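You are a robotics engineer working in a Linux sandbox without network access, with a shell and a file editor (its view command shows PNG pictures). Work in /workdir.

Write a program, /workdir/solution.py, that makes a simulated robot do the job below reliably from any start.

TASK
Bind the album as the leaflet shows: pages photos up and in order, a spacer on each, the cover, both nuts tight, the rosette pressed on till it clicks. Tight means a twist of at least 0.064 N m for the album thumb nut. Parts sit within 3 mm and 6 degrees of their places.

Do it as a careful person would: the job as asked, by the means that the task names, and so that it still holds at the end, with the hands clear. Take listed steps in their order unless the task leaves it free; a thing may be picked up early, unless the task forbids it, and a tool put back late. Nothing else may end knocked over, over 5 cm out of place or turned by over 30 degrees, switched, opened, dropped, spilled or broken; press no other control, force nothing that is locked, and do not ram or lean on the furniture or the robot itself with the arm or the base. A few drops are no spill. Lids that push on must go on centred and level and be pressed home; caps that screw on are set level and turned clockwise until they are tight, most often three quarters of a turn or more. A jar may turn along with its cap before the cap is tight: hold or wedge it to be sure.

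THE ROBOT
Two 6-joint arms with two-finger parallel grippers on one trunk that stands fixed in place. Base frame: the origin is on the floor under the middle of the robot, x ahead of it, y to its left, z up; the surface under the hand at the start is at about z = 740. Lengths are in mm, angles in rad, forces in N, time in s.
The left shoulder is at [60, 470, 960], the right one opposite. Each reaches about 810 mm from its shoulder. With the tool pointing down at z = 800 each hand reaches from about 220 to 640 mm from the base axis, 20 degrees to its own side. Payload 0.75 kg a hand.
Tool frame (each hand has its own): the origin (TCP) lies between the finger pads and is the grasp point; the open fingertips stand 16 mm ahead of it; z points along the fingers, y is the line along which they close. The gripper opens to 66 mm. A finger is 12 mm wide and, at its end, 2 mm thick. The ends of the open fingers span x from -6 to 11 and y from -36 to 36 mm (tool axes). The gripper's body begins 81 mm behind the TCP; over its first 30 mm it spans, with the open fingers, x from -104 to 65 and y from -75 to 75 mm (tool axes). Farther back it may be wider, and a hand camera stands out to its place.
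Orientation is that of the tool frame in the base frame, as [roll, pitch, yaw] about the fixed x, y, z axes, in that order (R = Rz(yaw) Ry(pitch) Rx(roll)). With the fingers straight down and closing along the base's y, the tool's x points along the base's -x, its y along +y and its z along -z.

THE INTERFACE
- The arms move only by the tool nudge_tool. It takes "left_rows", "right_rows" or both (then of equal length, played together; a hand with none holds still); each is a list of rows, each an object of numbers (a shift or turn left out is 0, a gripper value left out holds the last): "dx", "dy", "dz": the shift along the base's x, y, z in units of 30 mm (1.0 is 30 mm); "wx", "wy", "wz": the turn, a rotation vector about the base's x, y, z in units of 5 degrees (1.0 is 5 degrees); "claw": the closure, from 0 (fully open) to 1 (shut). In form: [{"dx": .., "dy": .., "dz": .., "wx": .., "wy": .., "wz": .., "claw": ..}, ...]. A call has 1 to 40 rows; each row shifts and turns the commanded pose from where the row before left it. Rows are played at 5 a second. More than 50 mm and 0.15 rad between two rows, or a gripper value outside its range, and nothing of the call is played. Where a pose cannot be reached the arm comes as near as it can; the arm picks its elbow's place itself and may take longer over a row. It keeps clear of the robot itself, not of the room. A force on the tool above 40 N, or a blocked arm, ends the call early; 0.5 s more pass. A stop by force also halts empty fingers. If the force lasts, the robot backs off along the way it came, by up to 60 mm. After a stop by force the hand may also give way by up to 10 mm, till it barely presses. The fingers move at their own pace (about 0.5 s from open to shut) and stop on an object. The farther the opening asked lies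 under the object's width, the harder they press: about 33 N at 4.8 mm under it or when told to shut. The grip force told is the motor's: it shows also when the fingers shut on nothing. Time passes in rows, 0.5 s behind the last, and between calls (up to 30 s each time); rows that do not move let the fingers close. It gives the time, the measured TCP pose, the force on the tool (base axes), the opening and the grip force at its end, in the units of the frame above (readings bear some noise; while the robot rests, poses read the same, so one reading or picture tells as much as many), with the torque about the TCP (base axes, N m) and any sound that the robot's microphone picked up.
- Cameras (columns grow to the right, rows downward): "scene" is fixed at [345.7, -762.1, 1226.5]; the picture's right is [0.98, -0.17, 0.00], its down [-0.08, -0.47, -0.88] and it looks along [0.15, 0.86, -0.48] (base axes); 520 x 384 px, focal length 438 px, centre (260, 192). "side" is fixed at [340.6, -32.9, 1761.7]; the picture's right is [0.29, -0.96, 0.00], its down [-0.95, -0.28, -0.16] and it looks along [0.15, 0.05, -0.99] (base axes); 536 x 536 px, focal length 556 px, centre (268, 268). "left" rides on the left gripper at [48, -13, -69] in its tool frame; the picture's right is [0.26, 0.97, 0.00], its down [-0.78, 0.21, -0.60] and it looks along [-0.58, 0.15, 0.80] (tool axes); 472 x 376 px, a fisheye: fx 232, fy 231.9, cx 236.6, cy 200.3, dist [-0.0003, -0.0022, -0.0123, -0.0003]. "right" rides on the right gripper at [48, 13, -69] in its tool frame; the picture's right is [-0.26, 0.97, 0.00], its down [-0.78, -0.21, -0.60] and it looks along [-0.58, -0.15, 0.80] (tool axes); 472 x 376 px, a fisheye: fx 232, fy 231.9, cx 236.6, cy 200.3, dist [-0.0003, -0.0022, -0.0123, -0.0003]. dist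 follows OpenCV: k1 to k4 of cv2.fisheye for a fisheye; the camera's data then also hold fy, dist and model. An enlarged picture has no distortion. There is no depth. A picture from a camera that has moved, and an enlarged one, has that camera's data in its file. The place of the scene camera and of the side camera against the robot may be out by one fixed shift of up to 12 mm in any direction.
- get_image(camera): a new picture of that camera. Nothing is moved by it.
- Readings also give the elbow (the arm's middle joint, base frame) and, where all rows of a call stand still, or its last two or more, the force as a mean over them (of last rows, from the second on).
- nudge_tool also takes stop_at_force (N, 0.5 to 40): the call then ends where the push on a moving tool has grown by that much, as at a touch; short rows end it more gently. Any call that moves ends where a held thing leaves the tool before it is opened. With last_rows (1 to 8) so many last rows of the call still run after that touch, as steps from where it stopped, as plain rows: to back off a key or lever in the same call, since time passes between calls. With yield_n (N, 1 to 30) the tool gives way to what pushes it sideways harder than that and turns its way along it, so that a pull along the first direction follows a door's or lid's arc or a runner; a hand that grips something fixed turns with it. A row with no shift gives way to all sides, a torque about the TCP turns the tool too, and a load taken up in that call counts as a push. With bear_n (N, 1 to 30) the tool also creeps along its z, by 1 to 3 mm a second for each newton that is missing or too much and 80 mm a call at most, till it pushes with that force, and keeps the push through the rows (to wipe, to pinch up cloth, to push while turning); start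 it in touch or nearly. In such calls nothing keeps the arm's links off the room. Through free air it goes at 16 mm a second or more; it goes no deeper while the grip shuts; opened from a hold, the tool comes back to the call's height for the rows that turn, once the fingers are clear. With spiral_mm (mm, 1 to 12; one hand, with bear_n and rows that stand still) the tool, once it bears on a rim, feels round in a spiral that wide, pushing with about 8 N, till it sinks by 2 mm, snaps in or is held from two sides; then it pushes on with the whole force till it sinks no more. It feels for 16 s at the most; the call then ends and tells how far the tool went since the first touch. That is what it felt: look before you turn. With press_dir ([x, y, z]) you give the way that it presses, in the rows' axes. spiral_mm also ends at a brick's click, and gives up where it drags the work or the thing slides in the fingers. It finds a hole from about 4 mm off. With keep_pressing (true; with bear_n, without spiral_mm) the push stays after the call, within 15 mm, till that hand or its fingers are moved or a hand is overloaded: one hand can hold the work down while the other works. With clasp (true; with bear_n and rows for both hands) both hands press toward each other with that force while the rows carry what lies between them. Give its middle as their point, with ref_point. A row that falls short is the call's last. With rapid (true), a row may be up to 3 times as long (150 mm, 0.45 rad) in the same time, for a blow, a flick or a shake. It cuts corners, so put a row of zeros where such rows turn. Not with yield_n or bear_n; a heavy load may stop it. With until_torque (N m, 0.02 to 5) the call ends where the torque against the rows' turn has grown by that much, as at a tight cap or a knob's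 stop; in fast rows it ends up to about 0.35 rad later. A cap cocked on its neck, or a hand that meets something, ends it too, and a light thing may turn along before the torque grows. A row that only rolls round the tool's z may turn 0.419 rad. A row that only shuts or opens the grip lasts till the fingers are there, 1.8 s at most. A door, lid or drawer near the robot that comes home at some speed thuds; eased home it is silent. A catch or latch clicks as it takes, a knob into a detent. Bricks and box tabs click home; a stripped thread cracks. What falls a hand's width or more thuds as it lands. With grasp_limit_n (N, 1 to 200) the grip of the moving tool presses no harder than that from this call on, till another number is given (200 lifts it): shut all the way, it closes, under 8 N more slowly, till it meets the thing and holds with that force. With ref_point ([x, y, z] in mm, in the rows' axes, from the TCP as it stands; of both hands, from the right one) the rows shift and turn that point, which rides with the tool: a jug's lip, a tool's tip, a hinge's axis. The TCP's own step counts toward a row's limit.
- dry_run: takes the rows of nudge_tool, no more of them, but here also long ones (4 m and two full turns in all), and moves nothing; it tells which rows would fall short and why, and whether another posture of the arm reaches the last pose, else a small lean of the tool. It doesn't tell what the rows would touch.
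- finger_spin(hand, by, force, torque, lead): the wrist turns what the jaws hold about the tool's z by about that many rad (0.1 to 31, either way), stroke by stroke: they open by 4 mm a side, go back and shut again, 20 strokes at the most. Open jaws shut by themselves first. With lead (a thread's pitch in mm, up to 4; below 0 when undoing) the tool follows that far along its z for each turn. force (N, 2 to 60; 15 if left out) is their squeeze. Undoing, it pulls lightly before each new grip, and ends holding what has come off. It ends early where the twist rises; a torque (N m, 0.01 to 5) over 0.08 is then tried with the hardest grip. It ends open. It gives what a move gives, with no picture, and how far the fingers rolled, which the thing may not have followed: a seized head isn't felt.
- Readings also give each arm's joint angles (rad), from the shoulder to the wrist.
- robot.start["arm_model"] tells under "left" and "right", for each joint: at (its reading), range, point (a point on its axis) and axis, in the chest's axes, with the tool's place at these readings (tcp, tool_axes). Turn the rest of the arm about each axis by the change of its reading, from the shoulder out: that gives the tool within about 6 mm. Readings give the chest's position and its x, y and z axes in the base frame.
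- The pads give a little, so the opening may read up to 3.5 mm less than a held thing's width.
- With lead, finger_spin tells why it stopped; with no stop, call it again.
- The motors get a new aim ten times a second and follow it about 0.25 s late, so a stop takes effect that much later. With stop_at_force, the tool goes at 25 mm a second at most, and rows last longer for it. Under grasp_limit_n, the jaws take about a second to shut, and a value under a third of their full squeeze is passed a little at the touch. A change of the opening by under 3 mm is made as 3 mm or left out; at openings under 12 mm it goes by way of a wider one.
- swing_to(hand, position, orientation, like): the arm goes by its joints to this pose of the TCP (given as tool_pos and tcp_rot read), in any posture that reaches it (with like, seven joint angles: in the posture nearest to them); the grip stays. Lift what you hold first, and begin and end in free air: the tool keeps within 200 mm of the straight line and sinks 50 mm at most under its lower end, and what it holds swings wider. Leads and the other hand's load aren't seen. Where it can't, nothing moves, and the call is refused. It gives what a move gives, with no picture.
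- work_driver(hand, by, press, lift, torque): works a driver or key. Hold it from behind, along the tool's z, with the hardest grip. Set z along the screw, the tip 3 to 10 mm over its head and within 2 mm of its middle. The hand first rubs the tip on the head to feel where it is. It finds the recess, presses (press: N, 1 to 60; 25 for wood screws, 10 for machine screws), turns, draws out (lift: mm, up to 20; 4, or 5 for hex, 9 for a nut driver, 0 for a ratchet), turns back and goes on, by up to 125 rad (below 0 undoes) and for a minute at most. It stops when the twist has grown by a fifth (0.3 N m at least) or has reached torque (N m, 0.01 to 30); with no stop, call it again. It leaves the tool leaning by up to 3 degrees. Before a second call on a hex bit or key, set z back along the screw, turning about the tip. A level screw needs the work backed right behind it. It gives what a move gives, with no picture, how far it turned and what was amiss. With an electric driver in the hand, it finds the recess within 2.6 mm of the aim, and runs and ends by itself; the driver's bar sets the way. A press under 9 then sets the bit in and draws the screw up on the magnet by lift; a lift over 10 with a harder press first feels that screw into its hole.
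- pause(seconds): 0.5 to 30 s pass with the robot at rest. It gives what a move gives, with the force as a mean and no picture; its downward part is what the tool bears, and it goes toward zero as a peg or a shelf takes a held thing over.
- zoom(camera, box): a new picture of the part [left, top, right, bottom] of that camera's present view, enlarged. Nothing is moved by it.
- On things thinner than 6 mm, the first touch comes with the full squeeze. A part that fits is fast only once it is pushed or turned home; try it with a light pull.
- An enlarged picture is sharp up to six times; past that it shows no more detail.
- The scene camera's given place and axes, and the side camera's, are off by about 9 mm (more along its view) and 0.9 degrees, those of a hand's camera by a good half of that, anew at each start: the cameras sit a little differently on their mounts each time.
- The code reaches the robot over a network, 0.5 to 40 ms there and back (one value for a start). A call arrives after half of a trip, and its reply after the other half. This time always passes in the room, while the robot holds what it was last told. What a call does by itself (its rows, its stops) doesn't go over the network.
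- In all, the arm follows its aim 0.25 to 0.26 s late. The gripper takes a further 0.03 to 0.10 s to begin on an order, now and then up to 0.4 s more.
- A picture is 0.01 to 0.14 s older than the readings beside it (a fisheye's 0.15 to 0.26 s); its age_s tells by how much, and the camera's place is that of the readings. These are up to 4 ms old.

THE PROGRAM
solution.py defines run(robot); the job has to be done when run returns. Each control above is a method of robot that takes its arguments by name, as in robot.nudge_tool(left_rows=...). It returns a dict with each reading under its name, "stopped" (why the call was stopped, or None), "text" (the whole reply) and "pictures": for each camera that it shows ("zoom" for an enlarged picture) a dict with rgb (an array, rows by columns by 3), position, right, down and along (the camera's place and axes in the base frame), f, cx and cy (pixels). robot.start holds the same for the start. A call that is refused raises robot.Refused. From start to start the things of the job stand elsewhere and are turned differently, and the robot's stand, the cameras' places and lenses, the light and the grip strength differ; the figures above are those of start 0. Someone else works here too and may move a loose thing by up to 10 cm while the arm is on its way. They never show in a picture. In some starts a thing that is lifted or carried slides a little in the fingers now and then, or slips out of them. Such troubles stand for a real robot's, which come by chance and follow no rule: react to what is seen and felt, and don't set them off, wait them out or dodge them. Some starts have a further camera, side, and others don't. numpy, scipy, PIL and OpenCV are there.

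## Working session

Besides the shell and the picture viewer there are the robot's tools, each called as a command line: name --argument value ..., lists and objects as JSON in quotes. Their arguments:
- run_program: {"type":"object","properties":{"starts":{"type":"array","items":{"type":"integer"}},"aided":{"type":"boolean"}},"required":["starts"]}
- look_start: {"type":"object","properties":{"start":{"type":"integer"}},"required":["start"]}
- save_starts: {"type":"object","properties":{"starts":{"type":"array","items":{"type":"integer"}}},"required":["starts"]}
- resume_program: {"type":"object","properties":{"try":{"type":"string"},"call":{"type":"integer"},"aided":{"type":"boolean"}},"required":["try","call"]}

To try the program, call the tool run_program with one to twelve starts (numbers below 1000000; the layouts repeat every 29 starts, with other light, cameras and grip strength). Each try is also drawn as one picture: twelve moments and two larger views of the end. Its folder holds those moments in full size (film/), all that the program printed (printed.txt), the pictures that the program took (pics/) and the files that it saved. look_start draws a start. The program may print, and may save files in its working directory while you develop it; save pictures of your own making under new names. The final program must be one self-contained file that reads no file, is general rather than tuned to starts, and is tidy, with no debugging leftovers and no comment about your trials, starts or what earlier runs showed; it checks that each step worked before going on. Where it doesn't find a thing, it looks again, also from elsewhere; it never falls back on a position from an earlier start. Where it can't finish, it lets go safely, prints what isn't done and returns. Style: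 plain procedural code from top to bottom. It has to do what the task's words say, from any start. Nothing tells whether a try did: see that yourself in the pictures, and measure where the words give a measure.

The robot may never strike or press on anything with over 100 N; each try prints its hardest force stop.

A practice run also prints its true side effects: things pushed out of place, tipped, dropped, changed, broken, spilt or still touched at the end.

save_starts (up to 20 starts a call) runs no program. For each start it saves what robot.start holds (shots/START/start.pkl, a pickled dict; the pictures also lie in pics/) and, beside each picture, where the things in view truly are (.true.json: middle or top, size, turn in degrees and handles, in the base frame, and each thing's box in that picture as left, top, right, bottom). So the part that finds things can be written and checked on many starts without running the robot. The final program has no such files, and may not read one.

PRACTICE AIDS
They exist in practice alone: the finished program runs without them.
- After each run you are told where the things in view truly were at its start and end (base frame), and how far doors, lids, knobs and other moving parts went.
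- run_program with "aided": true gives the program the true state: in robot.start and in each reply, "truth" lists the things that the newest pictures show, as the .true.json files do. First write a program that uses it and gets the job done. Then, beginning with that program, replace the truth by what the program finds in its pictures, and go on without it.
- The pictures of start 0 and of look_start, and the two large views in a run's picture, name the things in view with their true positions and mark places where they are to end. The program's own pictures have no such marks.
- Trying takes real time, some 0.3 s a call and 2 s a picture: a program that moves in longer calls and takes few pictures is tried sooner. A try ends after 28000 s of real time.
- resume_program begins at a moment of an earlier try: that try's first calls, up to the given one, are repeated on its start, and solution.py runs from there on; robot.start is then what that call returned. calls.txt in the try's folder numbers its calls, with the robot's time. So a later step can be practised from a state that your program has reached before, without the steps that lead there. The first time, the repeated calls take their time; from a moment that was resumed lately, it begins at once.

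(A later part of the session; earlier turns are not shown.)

```bash
cd /workdir && cat c_plan.py dbg.py build.sh
```

```text
# ---------------------------------------------------------------- planning

def base_pose(arm):
    """Pose of the robot's base in the board's frame."""
    return frame(rot(arm.calib[3:6]), arm.calib[:3])


def floor_under(place):
    """Height of the album, the board or the table, whichever lies under a place."""
    if world.album is not None and (abs(apply(inv(world.album), place)[:2]) < (60, 27)).all():
        return world.stack
    return 0.0 if (abs(place[:2]) < BOARD_HALF).all() else TABLE


def obstacles(but):
    """Boxes (pose, half sizes, top) round all that stands up from the board, but for one thing."""
    boxes = [(thing.pose, thing.kind.half, thing.pose[2, 3] + thing.kind.height)
             for thing in world.things if thing is not but and thing.pose is not None and not thing.bound]
    boxes += world.fixtures + [(np.eye(4), BOARD_HALF, -2), (world.album, (61, 29), world.stack + 5)]
    boxes += [(world.album @ flat(side * POST_X, POST_Y, 0), (9, 9), POST_TOP + 8) for side in (1, -1)]
    return np.array([inv(box[0]) for box in boxes]), np.array([box[1] for box in boxes]), np.array([b[2] for b in boxes])


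def intrusion(points, boxes, margin):
    """How deep points reach into the boxes, widened by a margin."""
    poses, halves, tops = boxes
    local = np.einsum('bij,pj->bpi', poses[:, :2, :3], points) + poses[:, None, :2, 3]
    depth = np.minimum((halves[:, None] + margin - abs(local)).min(2), 3 * (tops[:, None] + 1 - points[:, 2]))
    return max(depth.max(), 0)


def crowding(arm, tip, opening, boxes):
    """How deep the hand would reach into things. What lies off the board's sides counts as a wall."""
    body = [[x, y, -95] for x in (-104, -60, 0, 65) for y in (-22, 22)] + [[-20, y, -95] for y in (-75, 75)]
    points = apply(tip, np.concatenate(finger_points(opening, [0, 5, 10, 18, 30, 45, 60, 80]) + [body]))
    free = np.maximum(BOARD_HALF + (10, 60), abs(tip[:2, 3]) + 26)
    beyond = np.max([points[:, 0] - free[0], abs(points[:, 1]) - free[1], base_pose(arm)[0, 3] + 200 - points[:, 0]], 0)
    return max(intrusion(points, boxes, 5), np.minimum(beyond, 92 - points[:, 2]).max())


def strain(arm, tip):
    """How awkward a pose is for an arm; infinite where the arm cannot take it."""
    q = joints_for(arm, tip)
    room = np.minimum(q - arm.limits[:, 0], arm.limits[:, 1] - q)
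    if room[1] < 0.025 or room[2] < 0.2 or room[[3, 5]].min() < 0.1 or q[4] < 0.1:
        return np.inf
    return (max(0.2 - room[1], 0) / 0.08) ** 2 + (max(0.35 - q[4], 0) / 0.12) ** 2 + (q[5] > 0)


def easiest(place, leans):
    """The arm, and its pose, that puts its fingertips at a place with the least strain."""
    options = [(arm, leaning(place, yaw, lean)) for arm in world.arms.values() for lean in leans
               for yaw in np.radians(np.arange(-60, 61, 10))]
    return min(options, key=lambda option: strain(*option) + option[0].parked + abs(heading(option[1])))


def round_grasp(post, yaw, lean, offset=0):
    """Where the fingertips go to turn a nut on a post."""
    dip = 4.9 * np.sin(np.radians(lean))
    return flat(*post[:2], POST_TOP - 3, yaw) @ leaning([offset + 1.2 * dip, 0, dip], 0, lean)


def stroke_yaws(arm, post, lean):
    """The longest clockwise run of yaws, up to a quarter turn, through which a hand can go round a post."""
    best, run = [], []
    for yaw in np.radians(np.arange(141, -142, -3)):
        run = run + [yaw] if strain(arm, round_grasp(post, yaw, lean)) < 4.6 else []
        best = max(best, run, key=len)
    return best[max(len(best) - 31, 0) // 2:][:31]


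def opening_for(kind):
    return min(2 * kind.half[1] + 14, 66)


def grasp_pose(kind, pose, hold, short=0):
    """Where the fingertips take a thing that lies at a pose, with a hold of (lean, offset, turn); or mm short of that."""
    lean, offset, turn = hold
    lowest, dip = -kind.depth, 4.9 * np.sin(np.radians(lean))
    if not kind.round:
        fingers = apply(pose, [[offset, side * (kind.half[1] + 2), 0] for side in (1, -1)])
        lowest = max(lowest, *(floor_under(place) + 0.3 - place[2] for place in fingers))
    return pose @ leaning([offset + 0.6 * dip * kind.round, 0, lowest + dip + short], turn, lean)


def holds(kind):
    """The ways to hold a kind of thing, each with what speaks against it."""
    offsets, fair = (kind.half[0] * np.array([0, -0.33, -0.6]), kind.half[0] / 7) if kind.round else ((0, -12, -24, -34), 22)
    return {(lean, offset, turn): ((lean - 31) / 14) ** 2 + (max(lean - 37, 0) / 4) ** 2 + (offset / fair) ** 2
            for lean in LEANS for offset in offsets for turn in ((0, np.pi) if kind.turns == 1 else (0,))}


def best_turn(arm, kind, pose, hold, boxes):
    """Of the poses in which a thing looks the same, the easiest for a hold: (cost, pose)."""
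    options = []
    for yaw in np.arange(kind.turns) * 2 * np.pi / kind.turns:
        turned = pose @ flat(0, 0, 0, yaw)
        tip = grasp_pose(kind, turned, hold)
        cost = strain(arm, tip)
        if cost < np.inf and boxes:
            cost += crowding(arm, tip, opening_for(kind), boxes) ** 2 / 3
        options.append((cost + 0.2 * abs(heading(tip)), turned))
    return min(options, key=lambda option: option[0])


def free_spots(kind, boxes):
    """Bare places between the arms where a thing can be put down flat."""
    base = base_pose(world.arms['left'])
    cover = np.mgrid[-1:1:21j, -1:1:9j, 0:1].reshape(3, -1).T * np.r_[kind.half, 0]
    edge, spots = -BOARD_HALF[0], []
    for yaw in (0,) if kind.round else (0, -0.45, 0.45, -0.9, 0.9):
        length = abs(apply(flat(0, 0, 0, yaw), cover)[:, 0]).max()
        for x in edge + np.array([35, 65, 95, 130, -length - 12, -length - 40]):
            for y in base[1, 3] + np.arange(-120, 121, 12 if yaw == 0 and not kind.round else 24):
                spot = flat(x, y, 0 if x > edge else TABLE, yaw)
                if not intrusion(apply(spot, cover), boxes, 9):
                    spots.append(spot)
    return spots


def plan(thing, cost_at_goal, set_down=False):
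    """Chooses the arm and the hold for a thing, and a spot to leave it at where one arm cannot do all.

    cost_at_goal(arm, hold) tells how awkward the work at the album would be. Returns (arm, hold, pose, spot)."""
    kind, boxes, options = thing.kind, obstacles(thing), holds(thing.kind)
    takes, gives = [], []
    for arm in world.arms.values():
        for hold, cost in options.items():
            take, pose = best_turn(arm, kind, thing.pose, hold, boxes)
            takes.append((cost + take, arm, hold, pose))
            gives.append(np.inf if kind.round and hold[1] else cost_at_goal(arm, hold))
    best = min(((take[0] + give + 100 * set_down, *take[1:], None) for take, give in zip(takes, gives)),
               key=lambda option: option[0])
    if best[0] > HANDOVER:
        firsts = sorted(takes, key=lambda take: take[0])[:4]
        seconds = sorted(((give + options[take[2]], *take[1:3]) for take, give in zip(takes, gives)),
                         key=lambda second: second[0])[:4]
        for spot in free_spots(kind, boxes):
            later = HANDOVER + (spot[2, 3] < 0) + min(cost + best_turn(arm, kind, spot, hold, boxes)[0]
                                                      for cost, arm, hold in seconds)
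            for cost, arm, hold, pose in firsts:
                if cost + later < best[0]:
                    put, turned = best_turn(arm, kind, spot, hold, boxes)
                    best = min(best, (cost + later + put, arm, hold, pose, turned), key=lambda option: option[0])
    print('  plan', thing.name, round(best[0], 1), best[1].name, best[2], np.degrees(heading(best[3])).round(), None if best[4] is None else (best[4][:3, 3].round(), np.degrees(heading(best[4])).round()))
    if best[0] == np.inf:
        raise Trouble('the %s is out of reach' % thing.name)
    return best[1:]


DROPS = 0.1
import sys, pickle, time, traceback, copy, os
np.set_printoptions(suppress=True, linewidth=200, precision=2)
K = np.array([1, 1, 1, 1000, 1000, 1000])
REC, VIEWS, STATES, T0 = [], [], {}, time.time()


class Proxy:
    def __init__(s, robot):
        s.r = robot; s.start = robot.start; s.Refused = robot.Refused; s.n = 0

    def __getattr__(s, k):
        f = getattr(s.r, k)
        def g(**kw):
            r = f(**kw); s.n += 1
            REC.append((k, kw, r))
            t = r.get('text', '')
            extra = [l for l in t.split('\n') if l and not l.startswith(('left_', 'right_', 'chest', 'clock', 'left joints', 'right joints', 'truth'))]
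            extra = [l for l in extra if not l.startswith('stops so far')]
            if extra and k not in ('get_image', 'zoom'):
                print('   [call %d %s] %s' % (s.n, k, ' | '.join(extra)[:300]))
            return r
        return g


def checkpoint(tag):
    d = {k: v for k, v in vars(world).items() if k not in ('robot', 'view')}
    STATES[world.robot.n] = pickle.dumps(d)
    print('CHECKPOINT', tag, 'call', world.robot.n, 'real', round(time.time() - T0))


def _wrap(name):
    f = globals()[name]
    def g(*a, **kw):
        r = f(*a, **kw); checkpoint(name + ' ' + getattr(a[0], 'name', '') if a else name); return r
    globals()[name] = g


for _n in ('prepare', 'stack_up', 'screw_on', 'press_on'):
    if _n in globals(): _wrap(_n)
_locate, _refine = locate, refine
def locate(arm, picture):
    v = _locate(arm, picture); v.n = world.robot.n; v.arm = arm.name; v.fits = []; VIEWS.append(v); return v
def refine(view, kind, pose, *a, **kw):
    r = _refine(view, kind, pose, *a, **kw)
    if hasattr(view, 'fits'): view.fits.append(([n for n in KINDS if KINDS[n] is kind][0], pose, a, r[:3]))
    return r


_follow, RNG = follow, np.random.default_rng()
def follow(arm, postures, free=True, **kw):
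    if DROPS and arm.held is not None and len(postures) > 10 and RNG.random() < DROPS * (1 if sys._getframe(1).f_code.co_name == 'travel' else 0.2 if sys._getframe(1).f_code.co_name == 'come_down' and len(postures) < 30 else 0):
        _follow(arm, postures[:RNG.integers(4, len(postures))], free=False)
        print('  INJECTED DROP', world.in_hand.name, (tip_pose(arm) @ arm.held)[:3, 3].round())
        grip(arm, min(arm.opening + 12, 66)); note(world.robot.pause(seconds=0.5)); r = grip(arm, 0, 20); arm.sure = False
        return r
    return _follow(arm, postures, free=free, **kw)


_run = run
def run(robot):
    t0 = time.time()
    p = Proxy(robot)
    try:
        if 'RESUME' in globals():
            vars(world).update(pickle.loads(pickle.load(open('/workdir/runs/%s/states.pkl' % RESUME[0], 'rb'))[RESUME[3] if len(RESUME) > 3 else RESUME[1]]))
            world.robot = p; p.n = RESUME[1]
            for t in world.things: t.kind = KINDS[t.name]
            if len(RESUME) > 3:
                note(robot.start)
                for a in world.arms.values(): a.sure = False; a.aim = a.q - hang(a, a.q)[0]
            globals()[RESUME[2]]()
        else:
            _run(p)
    except Exception:
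        print(traceback.format_exc()[-900:])
    print('calls', p.n, 'real', round(time.time() - t0), time.strftime('%H:%M', time.gmtime(t0)), time.strftime('%H:%M'), '\n' + '.' * 1500)
    for v in VIEWS: v.rgb = v.rgb.astype(np.float16)
    pickle.dump(dict(start=robot.start, rec=REC, views=VIEWS), open('rec.pkl', 'wb'))
    pickle.dump(STATES, open('states.pkl', 'wb'))


def nut_truth(r):
    t = [t for t in r.get('truth', []) if ('nut' in t['name'] or 'rosette' in t['name']) and t['centre'][2] > 770]
    c = [t for t in r.get('truth', []) if 'back cover' in t['name']]
    return ' '.join('%s %d %d |' % (np.array(t['centre'], int), t['yaw'], t['tilt']) for t in t + c)
#!/bin/bash
cat "$@" dbg.py > solution.py; python3 -m py_compile solution.py
```

```bash
cd /workdir && sed -n 1,330p d_work.py
```

```text
# ------------------------------------------------------------ looking round

def park(arm):
    if not arm.parked:
        travel(arm, base_pose(arm) @ leaning([320, arm.side * 290, BOARD_HEIGHT + 110], 0, 5), 100, opening=66)
        arm.parked = True


def call_up(arm):
    """Gives one arm the whole board."""
    for other in world.arms.values():
        if other is not arm:
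            park(other)
    arm.parked = False


def look_from(arm, poses, height=SAFE):
    """A view with open fingers from the first of some poses that the arm takes with ease."""
    call_up(arm)
    travel(arm, min(poses, key=lambda pose: max(strain(arm, pose), 3)), height, opening=66)
    return look(arm)


def settled(view, kind, pose):
    """A fitted pose, moved along the line of sight onto what the thing lies on, and level unless clearly not."""
    place, eye = pose[:3, 3], inv(view.board)[:3, 3]
    if not kind.round:
        if pose[2, 2] < np.cos(0.07):
            return pose
        return flat(*place[:2], place[2] if place[2] > floor_under(place) + 2.5 else floor_under(place), heading(pose))
    for _ in range(2):
        floor = ASKEW if -1 < (abs(place[:2]) - BOARD_HALF).max() < kind.half[0] + 1 else floor_under(place)
        place = place + (place + kind.thick * UP - eye) * (floor - place[2]) / (place[2] + kind.thick - eye[2])
    return flat(*place[:2], floor, heading(pose))


def planes_for(view, kind, anywhere):
    """Where a thing may lie: (plane, reach, count of finds). Anywhere includes on others and against the posts."""
    below = inv(view.board)[:2, 3]
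    if not anywhere:
        return [(flat(*below, 0 if kind.round or kind.holes_y is None else 5), 330, 8)]
    planes, slopes = [(flat(*below, height), 330, 8) for height in (5, 18, 32)], np.arange(0.1, 0.7, 0.15)
    if world.album is not None and not kind.round:
        for y, z, rolls in ((POST_Y, POST_TOP, np.arange(-0.3, 0.9, 0.08)), (-28, world.stack, slopes),
                            (28, world.stack, -slopes)):
            planes += [(world.album @ frame(rot([roll, 0, 0]), [0, y, z]), 60, 1) for roll in rolls]
    return planes


def is_known(view, kind, pose, anywhere):
    """Whether a find is only a thing, or part of a thing, whose place is known."""
    eye = inv(view.board)[:3, 3]
    ray = apply(pose, kind.thick * UP) - eye
    for thing in world.things:
        if thing.pose is not None:
            aside = np.linalg.norm(np.cross(apply(thing.pose, thing.kind.thick * UP) - eye, ray)) / np.linalg.norm(ray)
            alike = thing.kind.round if kind.round else thing.kind is kind and not thing.bound
            inside = (abs(apply(inv(thing.pose), pose[:3, 3])[:2]) < thing.kind.half + 3).all()
            if alike and aside < 9 or inside and not anywhere:
                return True
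    return False


def take_stock(view, anywhere=False):
    """Looks for all things whose place is not known."""
    for name, kind in KINDS.items():
        missing = [thing for thing in world.things if thing.kind is kind and thing.pose is None]
        guesses = [pose for plane, reach, count in (planes_for(view, kind, anywhere) if missing else ())
                   for score, pose in search(view, kind, plane, reach)[:count]
                   if score > (0.33 if anywhere else 0.45) and (abs(pose[:2, 3]) < BOARD_HALF + (150, 110)).all()]
        for pose, quality in refine(view, kind, guesses, *((5, 0.07) if anywhere else (3, 0.03))):
            if (missing and quality > (0.93 if kind.round else 0.86) and is_sound(view, kind, pose, quality)
                    and not is_known(view, kind, pose, anywhere)):
                missing.pop(0).pose = settled(view, kind, pose)
                print('  found', name, anywhere, round(quality, 2), pose[:3, 3].round(1), np.degrees([heading(pose), np.arccos(min(pose[2, 2], 1))]).round())


def survey():
    """Looks from one place after another till every thing has been seen."""
    for dx, dy, height, anywhere in ((0, 0, 160, False), (-35, 40, 150, False), (0, 0, 130, True)):
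        for x, y, lean in ((380, 260, 40), (540, 240, 33), (380, -50, 40), (380, -290, 40), (540, -280, 33),
                           (280, -120, 25), (300, -340, 20), (300, 120, 25), (500, -60, 33)):
            if all(thing.pose is not None for thing in world.things):
                return
            arm = world.arms['left' if y > 0 else 'right']
            poses = [base_pose(arm) @ leaning([x + dx, y + dy, BOARD_HEIGHT + height], yaw, lean - less)
                     for yaw in (0, -0.3, -0.6) for less in (0, 10, 20)]
            take_stock(look_from(arm, poses, height), anywhere)
    if any(thing.pose is None for thing in world.things):
        raise Trouble('not found: ' + ', '.join(thing.name for thing in world.things if thing.pose is None))


def look_for(arm, thing):
    """Looks from above for a thing that has fallen or been moved near where the hand is."""
    print('  LOOK FOR', thing.name, tip_pose(arm)[:3, 3].round())
    arm.held = thing.pose = None
    grip(arm, 66)
    for height in (90, 140):
        if thing.pose is None:
            tip = tip_pose(arm)
            travel(arm, raised(tip, max(height - tip[2, 3], 0)), height)
            view = look(arm)
            take_stock(view)
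            take_stock(view, anywhere=True)


def sight(view, thing):
    """Finds a thing in a close view. False if it is no longer about where it was."""
    kind, planes = thing.kind, [raised(thing.pose, lift) for lift in (0, 5, -5)]
    if thing.pose[2, 2] < np.cos(0.05):
        planes += [thing.pose @ frame(rot([roll, 0, 0]), 0) for roll in (0.1, -0.1)]
    guesses = [thing.pose] + [pose for plane in planes for _, pose in search(view, kind, plane, 20, False)[:2]]
    for pose, quality in refine(view, kind, guesses, 3, 0.04):
        print('  sight', thing.name, round(quality, 2), (gap(thing.pose, pose) * K).round(1))
        if is_sound(view, kind, pose, quality):
            thing.pose = settled(view, kind, pose)
            return True
    return False


# ------------------------------------------------------ taking and leaving

def holding(arm, kind):
    return abs(arm.opening - 2 * kind.half[1] + 1) < 4


def pick(arm, thing, hold):
    """Takes a thing, if it still lies where it was last seen."""
    kind = thing.kind
    if not sight(look_from(arm, [grasp_pose(kind, thing.pose, hold, 24)]), thing):
        look_for(arm, thing)
        return False
    goal = grasp_pose(kind, thing.pose, hold)
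    glide(arm, grasp_pose(kind, thing.pose, hold, 8), opening=opening_for(kind))
    for _ in range(3):
        glide(arm, goal, 3, free=False)
        miss = gap(tip_pose(arm), goal)
        if miss[2] > -1.3 and np.linalg.norm(miss[:2]) < 2.5:
            break
    grip(arm, 0, kind.squeeze)
    print('  pick', thing.name, (miss * K).round(1), (gap(tip_pose(arm), goal) * K).round(1), arm.opening)
    if not holding(arm, kind):
        grip(arm, opening_for(kind))
        return False
    x, _, z = apply(inv(thing.pose @ flat(0, 0, 0, hold[2])), tip_pose(arm)[:3, 3])
    arm.held = arm.taken = inv(flat(0, 0, 0, hold[2]) @ leaning([x, 0, z], 0, hold[0]))
    world.in_hand = thing
    return True


def measure_hold(arm, thing):
    """Looks how the thing sits in the fingers, where it may have pivoted or slid. False if it is not held properly."""
    kind = thing.kind
    if not holding(arm, kind):
        return False
    view = world.view = look(arm)
    if kind.round:
        pose, quality = refine(view, kind, [view.tip @ arm.held], 0.3, 0.015)[0]
    else:
        guesses = [view.tip @ frame(rot([0, pivot, 0]), 0) @ arm.held @ flat(0, 0, -slide)
                   for pivot in np.linspace(-0.24, 0.24, 7) for slide in (0, 3, 6)]
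        pose, quality = refine(view, kind, guesses, 1, (0.015, 0.03))[0]
    print('  hold', round(quality, 2), (gap(np.eye(4), inv(view.tip @ arm.held) @ pose) * K).round(1), arm.opening)
    if quality < (0.35 if kind.round else 0.74):
        return False
    arm.held = inv(view.tip) @ pose
    return True


def lowest_finger(tip):
    return apply(tip, [[-4.9, 0, 0], [4.9, 0, 0]])[:, 2].min()


def let_go(arm, thing, pose, floor):
    """Lowers the held thing till it is just above a pose, or the fingers just above a floor, and opens them."""
    goal = pose @ inv(arm.held)
    goal = raised(goal, max(floor - lowest_finger(goal), 0) + 1)
    if goal[2, 3] < tip_pose(arm)[2, 3] - 1:
        glide(arm, goal, free=False)
    print('  release', (gap(pose, tip_pose(arm) @ arm.held) * K).round(1))
    grip(arm, min(2 * thing.kind.half[1] + 8, 66))
    arm.held, thing.pose = None, pose


def put_down(arm, thing, spot):
    """Leaves the held thing at a spot; if it has slipped out, looks where it lies."""
    arm.held = arm.taken
    if holding(arm, thing.kind):
        travel(arm, raised(spot @ inv(arm.held), 14))
    if holding(arm, thing.kind):
        let_go(arm, thing, spot, floor_under(spot[:3, 3]))
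    else:
        look_for(arm, thing)


def fetch(thing, cost_at_goal):
    """Gets a thing into the hand that is to fit it, handing it over where need be: (arm, hold)."""
    for _ in range(10):
        survey()
        askew = thing.kind.round and thing.pose[2, 3] == ASKEW
        arm, hold, thing.pose, spot = plan(thing, cost_at_goal, set_down=askew)
        if pick(arm, thing, hold):
            if spot is None:
                return arm, hold
            put_down(arm, thing, spot)
    raise Trouble('the %s could not be picked up' % thing.name)


def lower_onto(arm, thing, goal, depth):
    """Rehearses the way down to just over a pose of the held thing, then goes depth mm past that pose.

    Returns where the thing has got to, or None if it is not held properly."""
    bias = come_down(arm, raised(goal, 6) @ inv(arm.held))
    print('  above', (gap(goal, tip_pose(arm) @ arm.held) * K).round(1))
    if measure_hold(arm, thing):
        come_down(arm, raised(goal, 6) @ inv(arm.held), bias, 6 + depth, sway=not thing.kind.round)
        if measure_hold(arm, thing):
            print('  in', (gap(goal, tip_pose(arm) @ arm.held) * K).round(1))
            return tip_pose(arm) @ arm.held
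    return None


# ---------------------------------------------------------------- the stack

def layer_pose(kind, height):
    """Where a flat part belongs when its underside is at this height."""
    return world.album @ flat(0, POST_Y - kind.holes_y, height)


def post_place(side):
    return apply(world.album, [side * POST_X, POST_Y, POST_TOP])


def at_posts(kind, pose):
    """Of a flat part's two holes: the greater height, and the greater distance from the nearest post."""
    holes = apply(inv(world.album) @ pose, [[side * POST_X, kind.holes_y, 0] for side in (1, -1)])
    return holes[:, 2].max(), np.hypot(abs(holes[:, 0]) - POST_X, holes[:, 1] - POST_Y).max()


def thread(arm, thing, turn):
    """Brings the held part's holes over the posts and lowers it onto their tips. True once it is on both."""
    kind = thing.kind
    travel(arm, layer_pose(kind, POST_TOP + 16) @ turn @ inv(arm.held))
    for dx, dy in ((0, 0), (0, 0), (0, 0), (0, 0.9), (0, -0.9)):
        goal = flat(dx, dy, 0) @ layer_pose(kind, POST_TOP) @ turn
        if not measure_hold(arm, thing) or strain(arm, goal @ inv(arm.held)) > 20:
            return False
        reached = lower_onto(arm, thing, goal, 5)
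        if reached is None:
            return False
        height, miss = at_posts(kind, reached)
        if height < POST_TOP - 1.8 and miss < 5:
            return True
        glide(arm, raised(tip_pose(arm), 16))
    return False


def work_down(arm, thing, turn):
    """Works a threaded part past the ledges under the posts' threads, and leaves it on the stack."""
    kind, level = thing.kind, LEDGE + 2.5
    for _ in range(3):
        wriggle(arm, layer_pose(kind, max(LEDGE - 4.5, world.stack - 1)) @ turn @ inv(arm.held))
        if not measure_hold(arm, thing):
            break
        print('  down', np.round(at_posts(kind, tip_pose(arm) @ arm.held), 1), (gap(layer_pose(kind, 0) @ turn, tip_pose(arm) @ arm.held) * K).round(1))
        if at_posts(kind, tip_pose(arm) @ arm.held)[0] < LEDGE - 0.9:
            level = max(world.stack, 7)
            break
        glide(arm, layer_pose(kind, level) @ turn @ inv(arm.held), 3, free=False)
    let_go(arm, thing, layer_pose(kind, level) @ turn, level)
    thing.pose = None


def rub_down(thing):
    """Wriggles shut fingertips down between the posts, to free a part that has caught."""
    top = world.stack + thing.kind.thick
    arm, pose = easiest(apply(world.album, [5, POST_Y, top]), (25, 31, 36))
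    pose = raised(pose, top - lowest_finger(pose))
    call_up(arm)
    travel(arm, raised(pose, POST_TOP + 14 - top), opening=0)
    glide(arm, raised(pose, POST_TOP - world.stack))
    wriggle(arm, raised(pose, -2), 0.6)
    print('  RUB', (gap(pose, tip_pose(arm)) * K).round(1))
    glide(arm, raised(pose, POST_TOP + 14 - top), 10)
    thing.pose = None


def follow_album(view):
    """Takes the album's place from the tips of its posts, where both show."""
    (far, first), (near, second) = (find_brass(view, post_place(side)) for side in (1, -1))
    print('  posts', round(first, 2), round(second, 2), apply(inv(world.album), [far, near])[:, :2].round(1).tolist())
    if min(first, second) > 0.65 and np.linalg.norm(far - near - post_place(1) + post_place(-1)) < 2.2:
        seen = flat(*(far + near)[:2] / 2, 0, np.arctan2(*(far - near)[1::-1])) @ flat(0, -POST_Y, 0)
        step = gap(world.album, seen)
        world.album = shifted(world.album, step if np.linalg.norm(step[:2]) > 1.5 else step / 2)


def find_layer(view, kind):
    """The pose of a flat part on the posts, be it on the stack or caught on a ledge or tip; None if it is not there."""
    guesses = [layer_pose(kind, world.stack)]
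    for high in (LEDGE, POST_TOP):
        guesses += [layer_pose(kind, high - drop / 2) @ frame(rot([0, side * drop / 2 / POST_X, 0]), 0)
                    for drop in np.arange(0, 0.85 * (high - world.stack), 6) for side in (1, -1)]
    fits = refine(view, kind, guesses, 1, (0.01, 0.02), slide=1)
    for pose, quality in fits:
        if at_posts(kind, pose)[1] < 2.5 and is_sound(view, kind, pose, quality):
            print('  seated', round(quality, 2), np.round(at_posts(kind, pose) - np.r_[world.stack, 0], 1), (gap(guesses[0], pose) * K).round(1))
            return pose
    print('  NOT SEEN', [(round(q, 2), np.round(at_posts(kind, p), 1)) for p, q in fits[:2]])
    return None


def inspect_album(thing):
    """Looks down on the album, for its place and for a flat part that may be on it."""
    arm = world.arms['left']
    for place in ([-30, 3, 64], [-45, -8, 74], [-18, 12, 84]):
        view = look_from(arm, [world.album @ leaning(place, yaw, 33) for yaw in (-0.2, -0.4, 0)])
        follow_album(view)
        pose = find_layer(view, thing.kind)
        thing.pose = thing.pose if pose is None else pose
        if thing.pose is not None:
            return
    look_for(arm, thing)


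def stack_up(thing):
    """Threads one flat part onto the posts and sees to it that it lies flat on the stack."""
    kind, rubs = thing.kind, 0
```

```bash
cd /workdir && sed -n 330,640p d_work.py; cat lib.py t42.py t45.py t55.py
```

```text
    kind, rubs = thing.kind, 0
    for _ in range(12):
        survey()
        height, miss = at_posts(kind, thing.pose)
        if miss < 3.5 and height < world.stack + 2.8:
            thing.bound, thing.pose = True, layer_pose(kind, world.stack)
            world.stack += kind.thick
            return
        if miss < 3.5 and rubs < 3:
            rubs += 1
            rub_down(thing)
        else:
            seat, rubs = layer_pose(kind, world.stack + 4), 0
            arm, hold = fetch(thing, lambda arm, hold: best_turn(arm, kind, seat, hold, None)[0])
            turn = inv(seat) @ best_turn(arm, kind, seat, hold, None)[1]
            if thread(arm, thing, turn):
                work_down(arm, thing, turn)
            else:
                put_down(arm, thing, thing.pose)
        inspect_album(thing)
    raise Trouble('the %s could not be threaded' % thing.name)


# ----------------------------------------------------------------- the nuts

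def circling(arm, post, turn, sink, step):
    """Motor aims that carry the hand clockwise round a post, step rad a row, bearing down by sink mm."""
    tip = tip_pose(arm)
    tip = raised(tip @ flat(0, apply(inv(tip), post)[1], 0), -sink)
    path = [joints_for(arm, flat(*post, -angle) @ flat(*-post) @ tip) for angle in np.linspace(0, max(turn, 0.05), 12)]
    return aims_for(arm, spaced(arm, [arm.q] + path[1:], 30, step))[0]


def twist_in(arm, reply):
    """The twist against a clockwise turn, from the torque on the wrist's last joint."""
    axis = forward(arm, arm.q)[:3, 2]
    return np.array(reply[arm.name + '_torque']) @ axis / axis[2]


def start_nut(arm, thing, side, lean):
    """Sets the held nut on a post and gives it its first turn. Returns the post's place, or None."""
    yaws = stroke_yaws(arm, post_place(side), lean)
    travel(arm, flat(*post_place(side), yaws[0]) @ flat(-28, 0, 18) @ inv(arm.held))
    if not measure_hold(arm, thing):
        return None
    post, score = find_brass(world.view, post_place(side))
    print('  post', round(score, 2), (post - post_place(side)).round(1), len(yaws))
    post = post if score > 0.65 else post_place(side)
    glide(arm, flat(*post, yaws[0]) @ flat(0, 0, 20) @ inv(arm.held), 10)
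    for _ in range(5):
        reached = lower_onto(arm, thing, flat(*post, yaws[0]), 4)
        if reached is None:
            return None
        if np.linalg.norm(reached[:2, 3] - post[:2]) < 1.5:
            aims = circling(arm, post, yaws[0] - yaws[-1], 3, 0.06)
            r = play(arm, aims, [None] * len(aims))
            print('  started', (tip_pose(arm) @ arm.held)[:3, 3] - post, nut_truth(r))
            arm.held = None
            return post
        glide(arm, raised(tip_pose(arm), 16))
    return None


def look_after_work(arm):
    """A look after work that may have shifted the board; the other arm and the things on the table are told."""
    doubt, before = np.diag(np.r_[2, 2, 0, 0, 0, 0.003, np.zeros(9)] ** 2), base_pose(arm)
    arm.spread = arm.spread + doubt
    view = look(arm)
    drift = base_pose(arm) @ inv(before)
    for other in world.arms.values():
        if other is not arm:
            other.calib = np.r_[gap(np.eye(4), drift @ base_pose(other)), other.calib[6:]]
            other.spread = other.spread + doubt / 8
    for thing in world.things:
        if thing.pose is not None and thing.pose[2, 3] == TABLE:
            thing.pose = flat(*apply(drift, thing.pose[:3, 3])[:2], TABLE, heading(thing.pose))
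    return view


def find_nut_on(arm, post):
    """Opens the fingers and looks at the nut between them. Returns the middle of its foot, or None."""
    grip(arm, 32)
    swing(arm, arm.q - hang(arm, arm.q)[0])
    guesses = [flat(*post[:2], world.stack + 2) @ flat(x, y, 0) for x, y in ((0, 0), (3, 0), (-3, 0), (0, 3), (0, -3))]
    pose, quality = refine(look_after_work(arm), KINDS['nut'], guesses, 30, 0.003)[0]
    print('  nut', round(quality, 2), (pose[:2, 3] - post[:2]).round(1), pose[2, 3].round(1), base_pose(arm)[:2, 3].round(1), nut_truth(REC[-1][2]))
    return pose[:3, 3] if quality > 0.7 and abs(pose[2, 3] - LEDGE - 4) < 8 else None


def grasp_anew(arm, post, yaws, lean):
    """Opens the fingers, goes back round the nut to the first of the yaws and grips it hard."""
    back = [yaw for yaw in yaws[:0:-1] if yaw > heading(tip_pose(arm))] + [yaws[0]]
    path = [joints_for(arm, round_grasp(post, yaw, lean)) for yaw in back]
    aims = [arm.aim] + aims_for(arm, spaced(arm, [arm.q] + path, 30, 0.14))[0]
    play(arm, aims + aims[-1:] * 2, [28] * (len(aims) + 1) + [10], grasp_limit_n=200)
    print('   shut', (gap(round_grasp(post, yaws[0], lean), tip_pose(arm)) * K).round(0)[:3], arm.opening, end='')
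    return holding(arm, KINDS['nut'])


def is_tight(heights, twists):
    """Whether a nut is down on the cover, has stopped sinking, and has met the twist asked for.

    Both lists hold (turns made, value); the fingers slip round a nut that is tight."""
    turns = heights[-1][0]
    if turns < 4:
        return False
    (at, height), (when, twist) = np.transpose(heights), np.transpose(twists)
    late = at > turns - 2.2
    sinking = -stats.theilslopes(height[late], at[late])[0] if late.sum() > 3 else PITCH
    rise = twist[when > turns - 1].mean() - np.median(twist[when < 3.5])
    print('  tight?', round(turns, 2), round(sinking, 2), round(np.median(height[-3:]), 1), round(rise, 3))
    return sinking < PITCH / 3 and np.median(height[-3:]) < world.stack + 2 and (rise > TIGHT or turns > 10)


def run_down(arm, post, lean):
    """Turns a nut that sits on its post, stroke by stroke, till it is tight. False if it is no longer seen there."""
    turns, heights, twists = 0, [], []
    for _ in range(180):
        if not heights or not arm.sure or turns > heights[-1][0] + (0.7 if turns < 4 else 0.35):
            foot = find_nut_on(arm, post)
            if foot is None:
                return False
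            heights.append((turns, foot[2]))
            if is_tight(heights, twists):
                return True
            post = np.r_[foot[:2], POST_TOP]
            yaws = stroke_yaws(arm, post, lean)
        if turns > 13:
            break
        if not grasp_anew(arm, post, yaws, lean):
            arm.sure = False
            continue
        start, engaged = heading(tip_pose(arm)), heights[-1][1] < max(heights[0][1] - PITCH, world.stack + 2)
        aims = circling(arm, post, start - yaws[-1], *((1, 0.11) if engaged else (3, 0.06)))
        reply = play(arm, aims, [None] * len(aims))
        turns += max(start - heading(tip_pose(arm)), 0) / (2 * np.pi)
        twists.append((turns, twist_in(arm, reply)))
        print('  turn', np.degrees(start - heading(tip_pose(arm))).round(), round(twists[-1][1], 2), reply['clock'], nut_truth(reply))
    raise Trouble('a nut does not get tight')


def screw_on(thing, side):
    """Screws a nut down tight on the far or the near post."""
    def cost_at_goal(arm, hold):
        count = len(stroke_yaws(arm, post_place(side), hold[0]))
        return 80 / count if count > 6 else np.inf

    arm = None
    for _ in range(8):
        survey()
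        if arm is not None and np.linalg.norm(thing.pose[:2, 3] - post_place(side)[:2]) < 7:
            post = np.r_[thing.pose[:2, 3], POST_TOP]
            call_up(arm)
            travel(arm, raised(round_grasp(post, stroke_yaws(arm, post, lean)[-1], lean), 6), opening=40)
        else:
            arm, (lean, _, _) = fetch(thing, cost_at_goal)
            post = start_nut(arm, thing, side, lean)
        if post is None:
            put_down(arm, thing, thing.pose)
        elif run_down(arm, post, lean):
            thing.bound, thing.pose = True, flat(*post_place(side)[:2], world.stack)
            return
        else:
            look_for(arm, thing)
    raise Trouble('a nut could not be screwed on')


# -------------------------------------------------------------- the rosette

def set_on_stud(arm, thing, seat):
    """Leaves the held rosette on the stud. Returns its pose there, or None if it is not on it."""
    travel(arm, seat @ flat(-32, 0, 22) @ inv(arm.held))
    if not measure_hold(arm, thing):
        return None
    stud, score = find_brass(world.view, seat[:3, 3] + 5 * UP)
    print('  stud', round(score, 2), (stud - seat[:3, 3]).round(1))
    if score > 0.65:
        seat = flat(*stud[:2], seat[2, 3], heading(seat))
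    glide(arm, raised(seat, 22) @ inv(arm.held), 10)
    for _ in range(4):
        reached = lower_onto(arm, thing, raised(seat, 6), 6)
        if reached is None:
            return None
        if world.snapped or reached[2, 3] < seat[2, 3] + 3 and np.linalg.norm(gap(seat, reached)[:2]) < 2.5:
            grip(arm, 40)
            arm.held = None
            glide(arm, raised(tip_pose(arm), 24), 4, free=False)
            return seat
        glide(arm, raised(tip_pose(arm), 16))
    return None


def press(arm, seat, lean):
    """Puts two fingertips on the rosette, beside its pearl, and bears down harder and harder till it snaps."""
    tip = seat @ leaning([5, 0, 10 + 4.9 * np.sin(np.radians(lean))], 0, lean)
    grip(arm, 13)
    if arm.opening > 20:
        return grip(arm, 40)
    bias = come_down(arm, raised(tip, 7))
    come_down(arm, raised(tip, 7), bias, 8)
    rest, height = arm.aim, tip_pose(arm)[2, 3]
    print('  touch', (gap(tip, tip_pose(arm)) * K).round(1))
    levers = np.array([height - tip_pose(arm, arm.q + 1e-3 * e)[2, 3] for e in np.eye(6)])
    for force in (8, 13, 18, 22, 26, 29, 32, 35):
        if world.snapped:
            break
        reply = play(arm, [rest + levers * force / STIFFNESS] * 3, [None] * 3)
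        print('  press', force, reply[arm.name + '_force'], (gap(tip, tip_pose(arm)) * K).round(1), nut_truth(reply))
        if reply['stopped'] or reply[arm.name + '_force'][2] > 29:
            break
    play(arm, [rest] * 2, [None] * 2)
    glide(arm, raised(tip, 22), 8, free=False)


def press_on(thing):
    """Sets the rosette on the cover's stud and presses it home."""
    kind, seat, presses = thing.kind, None, 0
    for _ in range(10):
        survey()
        miss = np.inf if seat is None else np.linalg.norm(gap(seat, thing.pose)[:2])
        if world.snapped and miss < 7:
            thing.bound = True
            return
        if miss < 3 and presses < 3:
            call_up(arm)
            travel(arm, grasp_pose(kind, seat, hold, 24), 50)
        else:
            stud, presses = world.album @ flat(0, STUD_Y, world.stack), 0
            arm, hold = fetch(thing, lambda arm, hold: best_turn(arm, kind, stud, hold, None)[0])
            seat, world.snapped = best_turn(arm, kind, stud, hold, None)[1], False
            placed = set_on_stud(arm, thing, seat)
            if placed is None:
                put_down(arm, thing, thing.pose)
                continue
            seat = thing.pose = placed
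        if not world.snapped:
            presses += 1
            press(arm, seat, hold[0])
        if not sight(look_from(arm, [grasp_pose(kind, seat, hold, 24)], 50), thing):
            look_for(arm, thing)
    raise Trouble('the rosette could not be pressed on')


# ------------------------------------------------------------------ the job

def prepare():
    """Calibrates both arms, finds all parts and takes a close look at the back cover."""
    set_up(world.arms['right'])
    park(world.arms['right'])
    set_up(world.arms['left'])
    survey()
    spacers = [thing for thing in world.things if thing.name == 'spacer']
    for thing, pose in zip(spacers, sorted((thing.pose for thing in spacers), key=lambda pose: abs(pose[1, 3]))):
        thing.pose = pose
    back, arm = world.things[0], world.arms['left']
    world.fixtures = [(back.pose @ flat(x, y, 0), (12, 10), 8) for x in (-57, 57) for y in (-28, 28)]
    for thing in world.things[1:12]:
        x, y = (52, 24) if thing.name == 'spacer' else (30, 20)
        world.fixtures += [(thing.pose @ flat(side * x, 0, 0), (2, y), 7) for side in (1, -1)]
    for _ in range(4):
        survey()
        back.pose = flat(*back.pose[:2, 3], 0, np.arctan(np.tan(heading(back.pose))))
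        if sight(look_from(arm, [back.pose @ leaning([-10, 10, 60], -0.4, 36)]), back):
            back.bound, world.album = True, flat(*back.pose[:2, 3], 0, heading(back.pose))
            return
        look_for(arm, back)
    raise Trouble('the back cover could not be made out')


def assemble():
    *layers, far_nut, near_nut, rosette = world.things[1:]
    for thing in layers:
        stack_up(thing)
    screw_on(far_nut, 1)
    screw_on(near_nut, -1)
    press_on(rosette)


def withdraw():
    """Puts back what a hand still holds, and takes both hands away."""
    for arm in world.arms.values():
        if arm.held is not None:
            put_down(arm, world.in_hand, world.in_hand.pose)
        if arm.seen_at is not None:
            grip(arm, max(arm.opening, 40))
            park(arm)


def run(robot):
    world.robot = robot
    world.arms = {name: make_arm(robot.start, name) for name in ('right', 'left')}
    names = ['back cover'] + [name for colour in PAGE_ORDER for name in (colour + ' page', 'spacer')]
    world.things = [SimpleNamespace(name=name, kind=KINDS[name], pose=None, bound=False)
                    for name in names + ['front cover', 'nut', 'nut', 'rosette']]
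    note(robot.start)
    try:
        prepare()
        assemble()
    except (Trouble, robot.Refused) as trouble:
        print('Stopped:', trouble)
    withdraw()
    left = [thing.name for thing in world.things[1:] if not thing.bound]
    print('Not done: ' + ', '.join(left) if left else 'The album is bound.')
import pickle,time,sys
exec(open('/workdir/a_core.py').read()+open('/workdir/b_see.py').read()+open('/workdir/c_plan.py').read())
from mont import mont
np.set_printoptions(suppress=True,linewidth=200,precision=2)
K=np.array([1,1,1,1000,1000,1000])
def rect(v,pose,hx,hy,res=.25):
    xs=np.arange(hx,-hx-1e-6,-res);ys=np.arange(hy,-hy-1e-6,-res)
    P=np.stack(np.broadcast_arrays(xs[:,None],ys[None,:],0.),-1)
    return np.nan_to_num(sample(v.rgb,v.picture,v.board@pose,P)).clip(0,255).astype(np.uint8)
def draw(v,kind,pose,res=.25,m=12):
    z=kind.edges[0][0,2];hx,hy=kind.half+m
    I=rect(v,pose@flat(0,0,z),hx,hy,res)
    cam=inv(v.board@pose)[:3,3]
    for p in kind.edges[0]:
        p=cam+(p-cam)*(z-cam[2])/(p[2]-cam[2]);I[int(round((hx-p[0])/res)),int(round((hy-p[1])/res))]=(0,255,255)
    return I
def old(run):
    X=pickle.load(open(f'runs/{run}/rec.pkl','rb'))['extra'];g={}
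    for e in X:
        v=e[2]
        if not hasattr(v,'locked'): continue
        raw=v.picture['rgb'].astype(np.float32)
        g.setdefault(e[1],np.nansum(v.rgb,(0,1))/raw.sum((0,1)))
        v.rgb=without_fingers(SimpleNamespace(opening=v.opening,mount=inv(v.tip)@inv(v.board)),v.picture,raw*g[e[1]])
    return [e for e in X if hasattr(e[2],'locked')]
def load(run):
    X=pickle.load(open(f'runs/{run}/rec.pkl','rb'))
    for v in X['views']: v.rgb=v.rgb.astype(np.float32)
    return X,{v.n:v for v in X['views']}
from lib import *
run=sys.argv[1]
X,V=load(run)
ims=[cv2.resize(V[int(n)].picture['rgb'],None,fx=1.5,fy=1.5,interpolation=cv2.INTER_CUBIC) for n in sys.argv[2:]]
mont(ims,min(3,len(ims)),'v/a.png',sys.argv[2:])
from lib import *
run,a,b=sys.argv[1],int(sys.argv[2]),int(sys.argv[3])
X=pickle.load(open(f'runs/{run}/rec.pkl','rb'))
hand=sys.argv[4]; keys=sys.argv[5].split(',')
for n in range(a,min(b,len(X['rec']))+1):
    k,kw,r=X['rec'][n-1]
    if 'clock' not in r: print(n,k); continue
    T=[t for t in r.get('truth',[]) if any(x in t['name'] for x in keys)]
    print(n,k[:5],len(kw.get(hand+'_rows',[])),r['clock'],np.array(r[hand+'_tool_pos']),np.array(r[hand+'_force']),r[hand+'_opening'],' | '.join('%s %s %s %s %s'%(t['name'][-6:],np.array(t['centre'],int),int(t['yaw']),t['tilt'],np.array(t['foot_top_z'],int)) for t in T))
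from lib import *
exec(open('d_work.py').read())
import glob
for run in sys.argv[1:]:
    X,V=load(run); S=pickle.load(open(f'runs/{run}/states.pkl','rb'));n0=min(S)
    names = ['back cover'] + [name for colour in PAGE_ORDER for name in (colour + ' page', 'spacer')]
    world.things = [SimpleNamespace(name=name, kind=KINDS[name], pose=None, bound=False) for name in names + ['front cover', 'nut', 'nut', 'rosette']]
    world.album=None
    old=pickle.loads(S[n0])['things']
    import io,contextlib
    cnt=0;t0=time.time()
    vs=[v for v in X['views'] if v.n<=n0][2:-1]
    for v in vs:
        with contextlib.redirect_stdout(io.StringIO()) as f: take_stock(v)
        cnt+=1
    print(run,cnt,'%.0fs'%(time.time()-t0),'missing',[t.name for t in world.things if t.pose is None], 'diff',[(t.name,t.pose[:3,3].round()) for t in world.things if t.pose is not None and min(np.linalg.norm(o.pose[:3,3]-t.pose[:3,3]) for o in old if o.name==t.name)>2])
```

```bash
cd /workdir && ls runs | tail -14; head -c 5000 runs/034_start7/printed.txt; nproc; free -g
```

```text
033_start6
033_start8
034_start12
034_start19
034_start23
034_start32
034_start35
034_start37
034_start4
034_start42
034_start45
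034_start5
034_start7
034_start9
mount right [ 1.33 -0.99 -6.72  0.   -0.01  0.01] 92 92 0.0655237977897577
board right 592 0.18798277207858405 [-551.19  -38.97 -746.35    0.     -0.     -0.04    0.      0.     -0.     -0.     -0.      0.      0.97    0.     14.54]
rim [1.09 2.   3.29]
mount left [-5.36 -1.86  3.63 -0.   -0.01 -0.  ] 86 92 0.07599910863806372
board left 505 0.16484986693956688 [-552.59  -63.68 -747.1    -0.      0.      0.06   -0.     -0.     -0.01    0.04   -0.03    0.02    0.92   -0.01   14.65]
rim [1.14 2.99 5.78]
  locate left 240 0.78 0.18 [-14.8   0.9   3.6  -0.7  -2.8   3.1]
  found red page False 1.0 [ 47.1 244.7   8.1] [0. 1.]
  found cream page False 1.0 [-106.4  154.7    9.4] [0. 1.]
  found green page False 1.0 [-106.5  334.     8.9] [0. 1.]
  found pink page False 1.0 [ 47.  155.2   8.3] [0. 0.]
  found blue page False 1.0 [-107.6  243.9   11.6] [0. 1.]
  found back cover False 0.98 [-79.1  -0.3   0.3] [1. 1.]
  NOLOCK left
  found nut False 1.0 [-177.4   25.6   -0.1] [-0.  1.]
  found spacer False 0.99 [ -79.8 -343.1    6. ] [1. 1.]
  found spacer False 0.99 [ -80.  -294.2    6.7] [0. 1.]
  found spacer False 0.98 [ -79.9 -246.2    6.6] [0. 1.]
  found spacer False 0.98 [ -79.2 -198.1    6.3] [-0.  1.]
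  found spacer False 0.97 [ -79.9 -149.9    6.8] [-0.  0.]
  found front cover False 1.0 [  75.5 -154.7    6.3] [-0.  1.]
  found nut False 0.98 [ -24.6 -388.2    1.9] [0. 1.]
  found rosette False 0.96 [ 117.7 -284.7    0.2] [0. 1.]
  NOLOCK left
  sight back cover 0.71 [ 23.    9.3  15.  -56.1 -10.   -7.1]
  sight back cover 0.52 [ 30.6   1.5  -5.5  -1.8  36.4 -24.5]
  sight back cover 0.49 [31.4  4.   1.6 -5.  -7.4 -8. ]
  sight back cover 0.49 [ -9.6   1.6  -3.1 -35.1  -5.1  12.9]
  LOOK FOR back cover [-89.   8.  60.]
  NOLOCK left
  found back cover True 0.99 [-44.4  10.1  17.4] [1. 3.]
  NOLOCK left
  sight back cover 0.58 [ 16.3  -6.5  -6.8 -66.1  13.  -29.5]
  sight back cover 0.57 [ 10.4   4.1   0.9  -0.9 -10.2   5.7]
  sight back cover 0.55 [-3.7  3.7  7.1 16.6  2.8 -2.9]
  sight back cover 0.43 [   9.8   -3.4    2.7  -50.1   14.2 -138.9]
  LOOK FOR back cover [-54.  21.  60.]
  NOLOCK left
  found back cover True 1.0 [-43.   14.6  18.1] [1. 3.]
  NOLOCK left
  sight back cover 0.75 [ -3.8  -1.4  13.8 -93.1 -28.5  -9.7]
  sight back cover 0.64 [   9.1   -6.2    3.7 -119.3   40.3  -77.4]
  sight back cover 0.62 [  9.2  -0.8  -0.  -21.4 -16.8   0.3]
  sight back cover 0.6 [ 14.6 -11.1  -6.2 -82.3  22.2 -40. ]
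  LOOK FOR back cover [-55.  25.  58.]
  NOLOCK left
  found back cover True 0.99 [-43.2  14.9  18.3] [1. 3.]
  NOLOCK left
  sight back cover 0.67 [ -2.7  -2.   12.6 -61.    2.3  -0.1]
  sight back cover 0.6 [ 10.1  -7.6   2.9 -93.4  43.5 -62.2]
  sight back cover 0.58 [10.1 -1.2  0.  16.6  0.6  3.8]
  sight back cover 0.57 [ 14.9 -11.6  -5.9 -66.9  28.5 -44.6]
  LOOK FOR back cover [-54.  25.  60.]
  NOLOCK left
  found back cover True 1.0 [-43.3  14.6  18. ] [1. 3.]
Stopped: the back cover could not be made out
Not done: red page, spacer, cream page, spacer, green page, spacer, pink page, spacer, blue page, spacer, front cover, nut, nut, rosette
calls 70 real 178 08:23 08:26 
............................................................................................................................................................................................................................................................................................................................................................................................................................................................................................................................................................................................................................................................................................................................................................................................................................................................................................................................................................................................................................................................................................................................................................................................................................................................................................................................................................................................................................................................................................................................................................
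2
               total        used        free      shared  buff/cache   available
Mem:               3           0           2           0           1           3
Swap:              0           0           0
```

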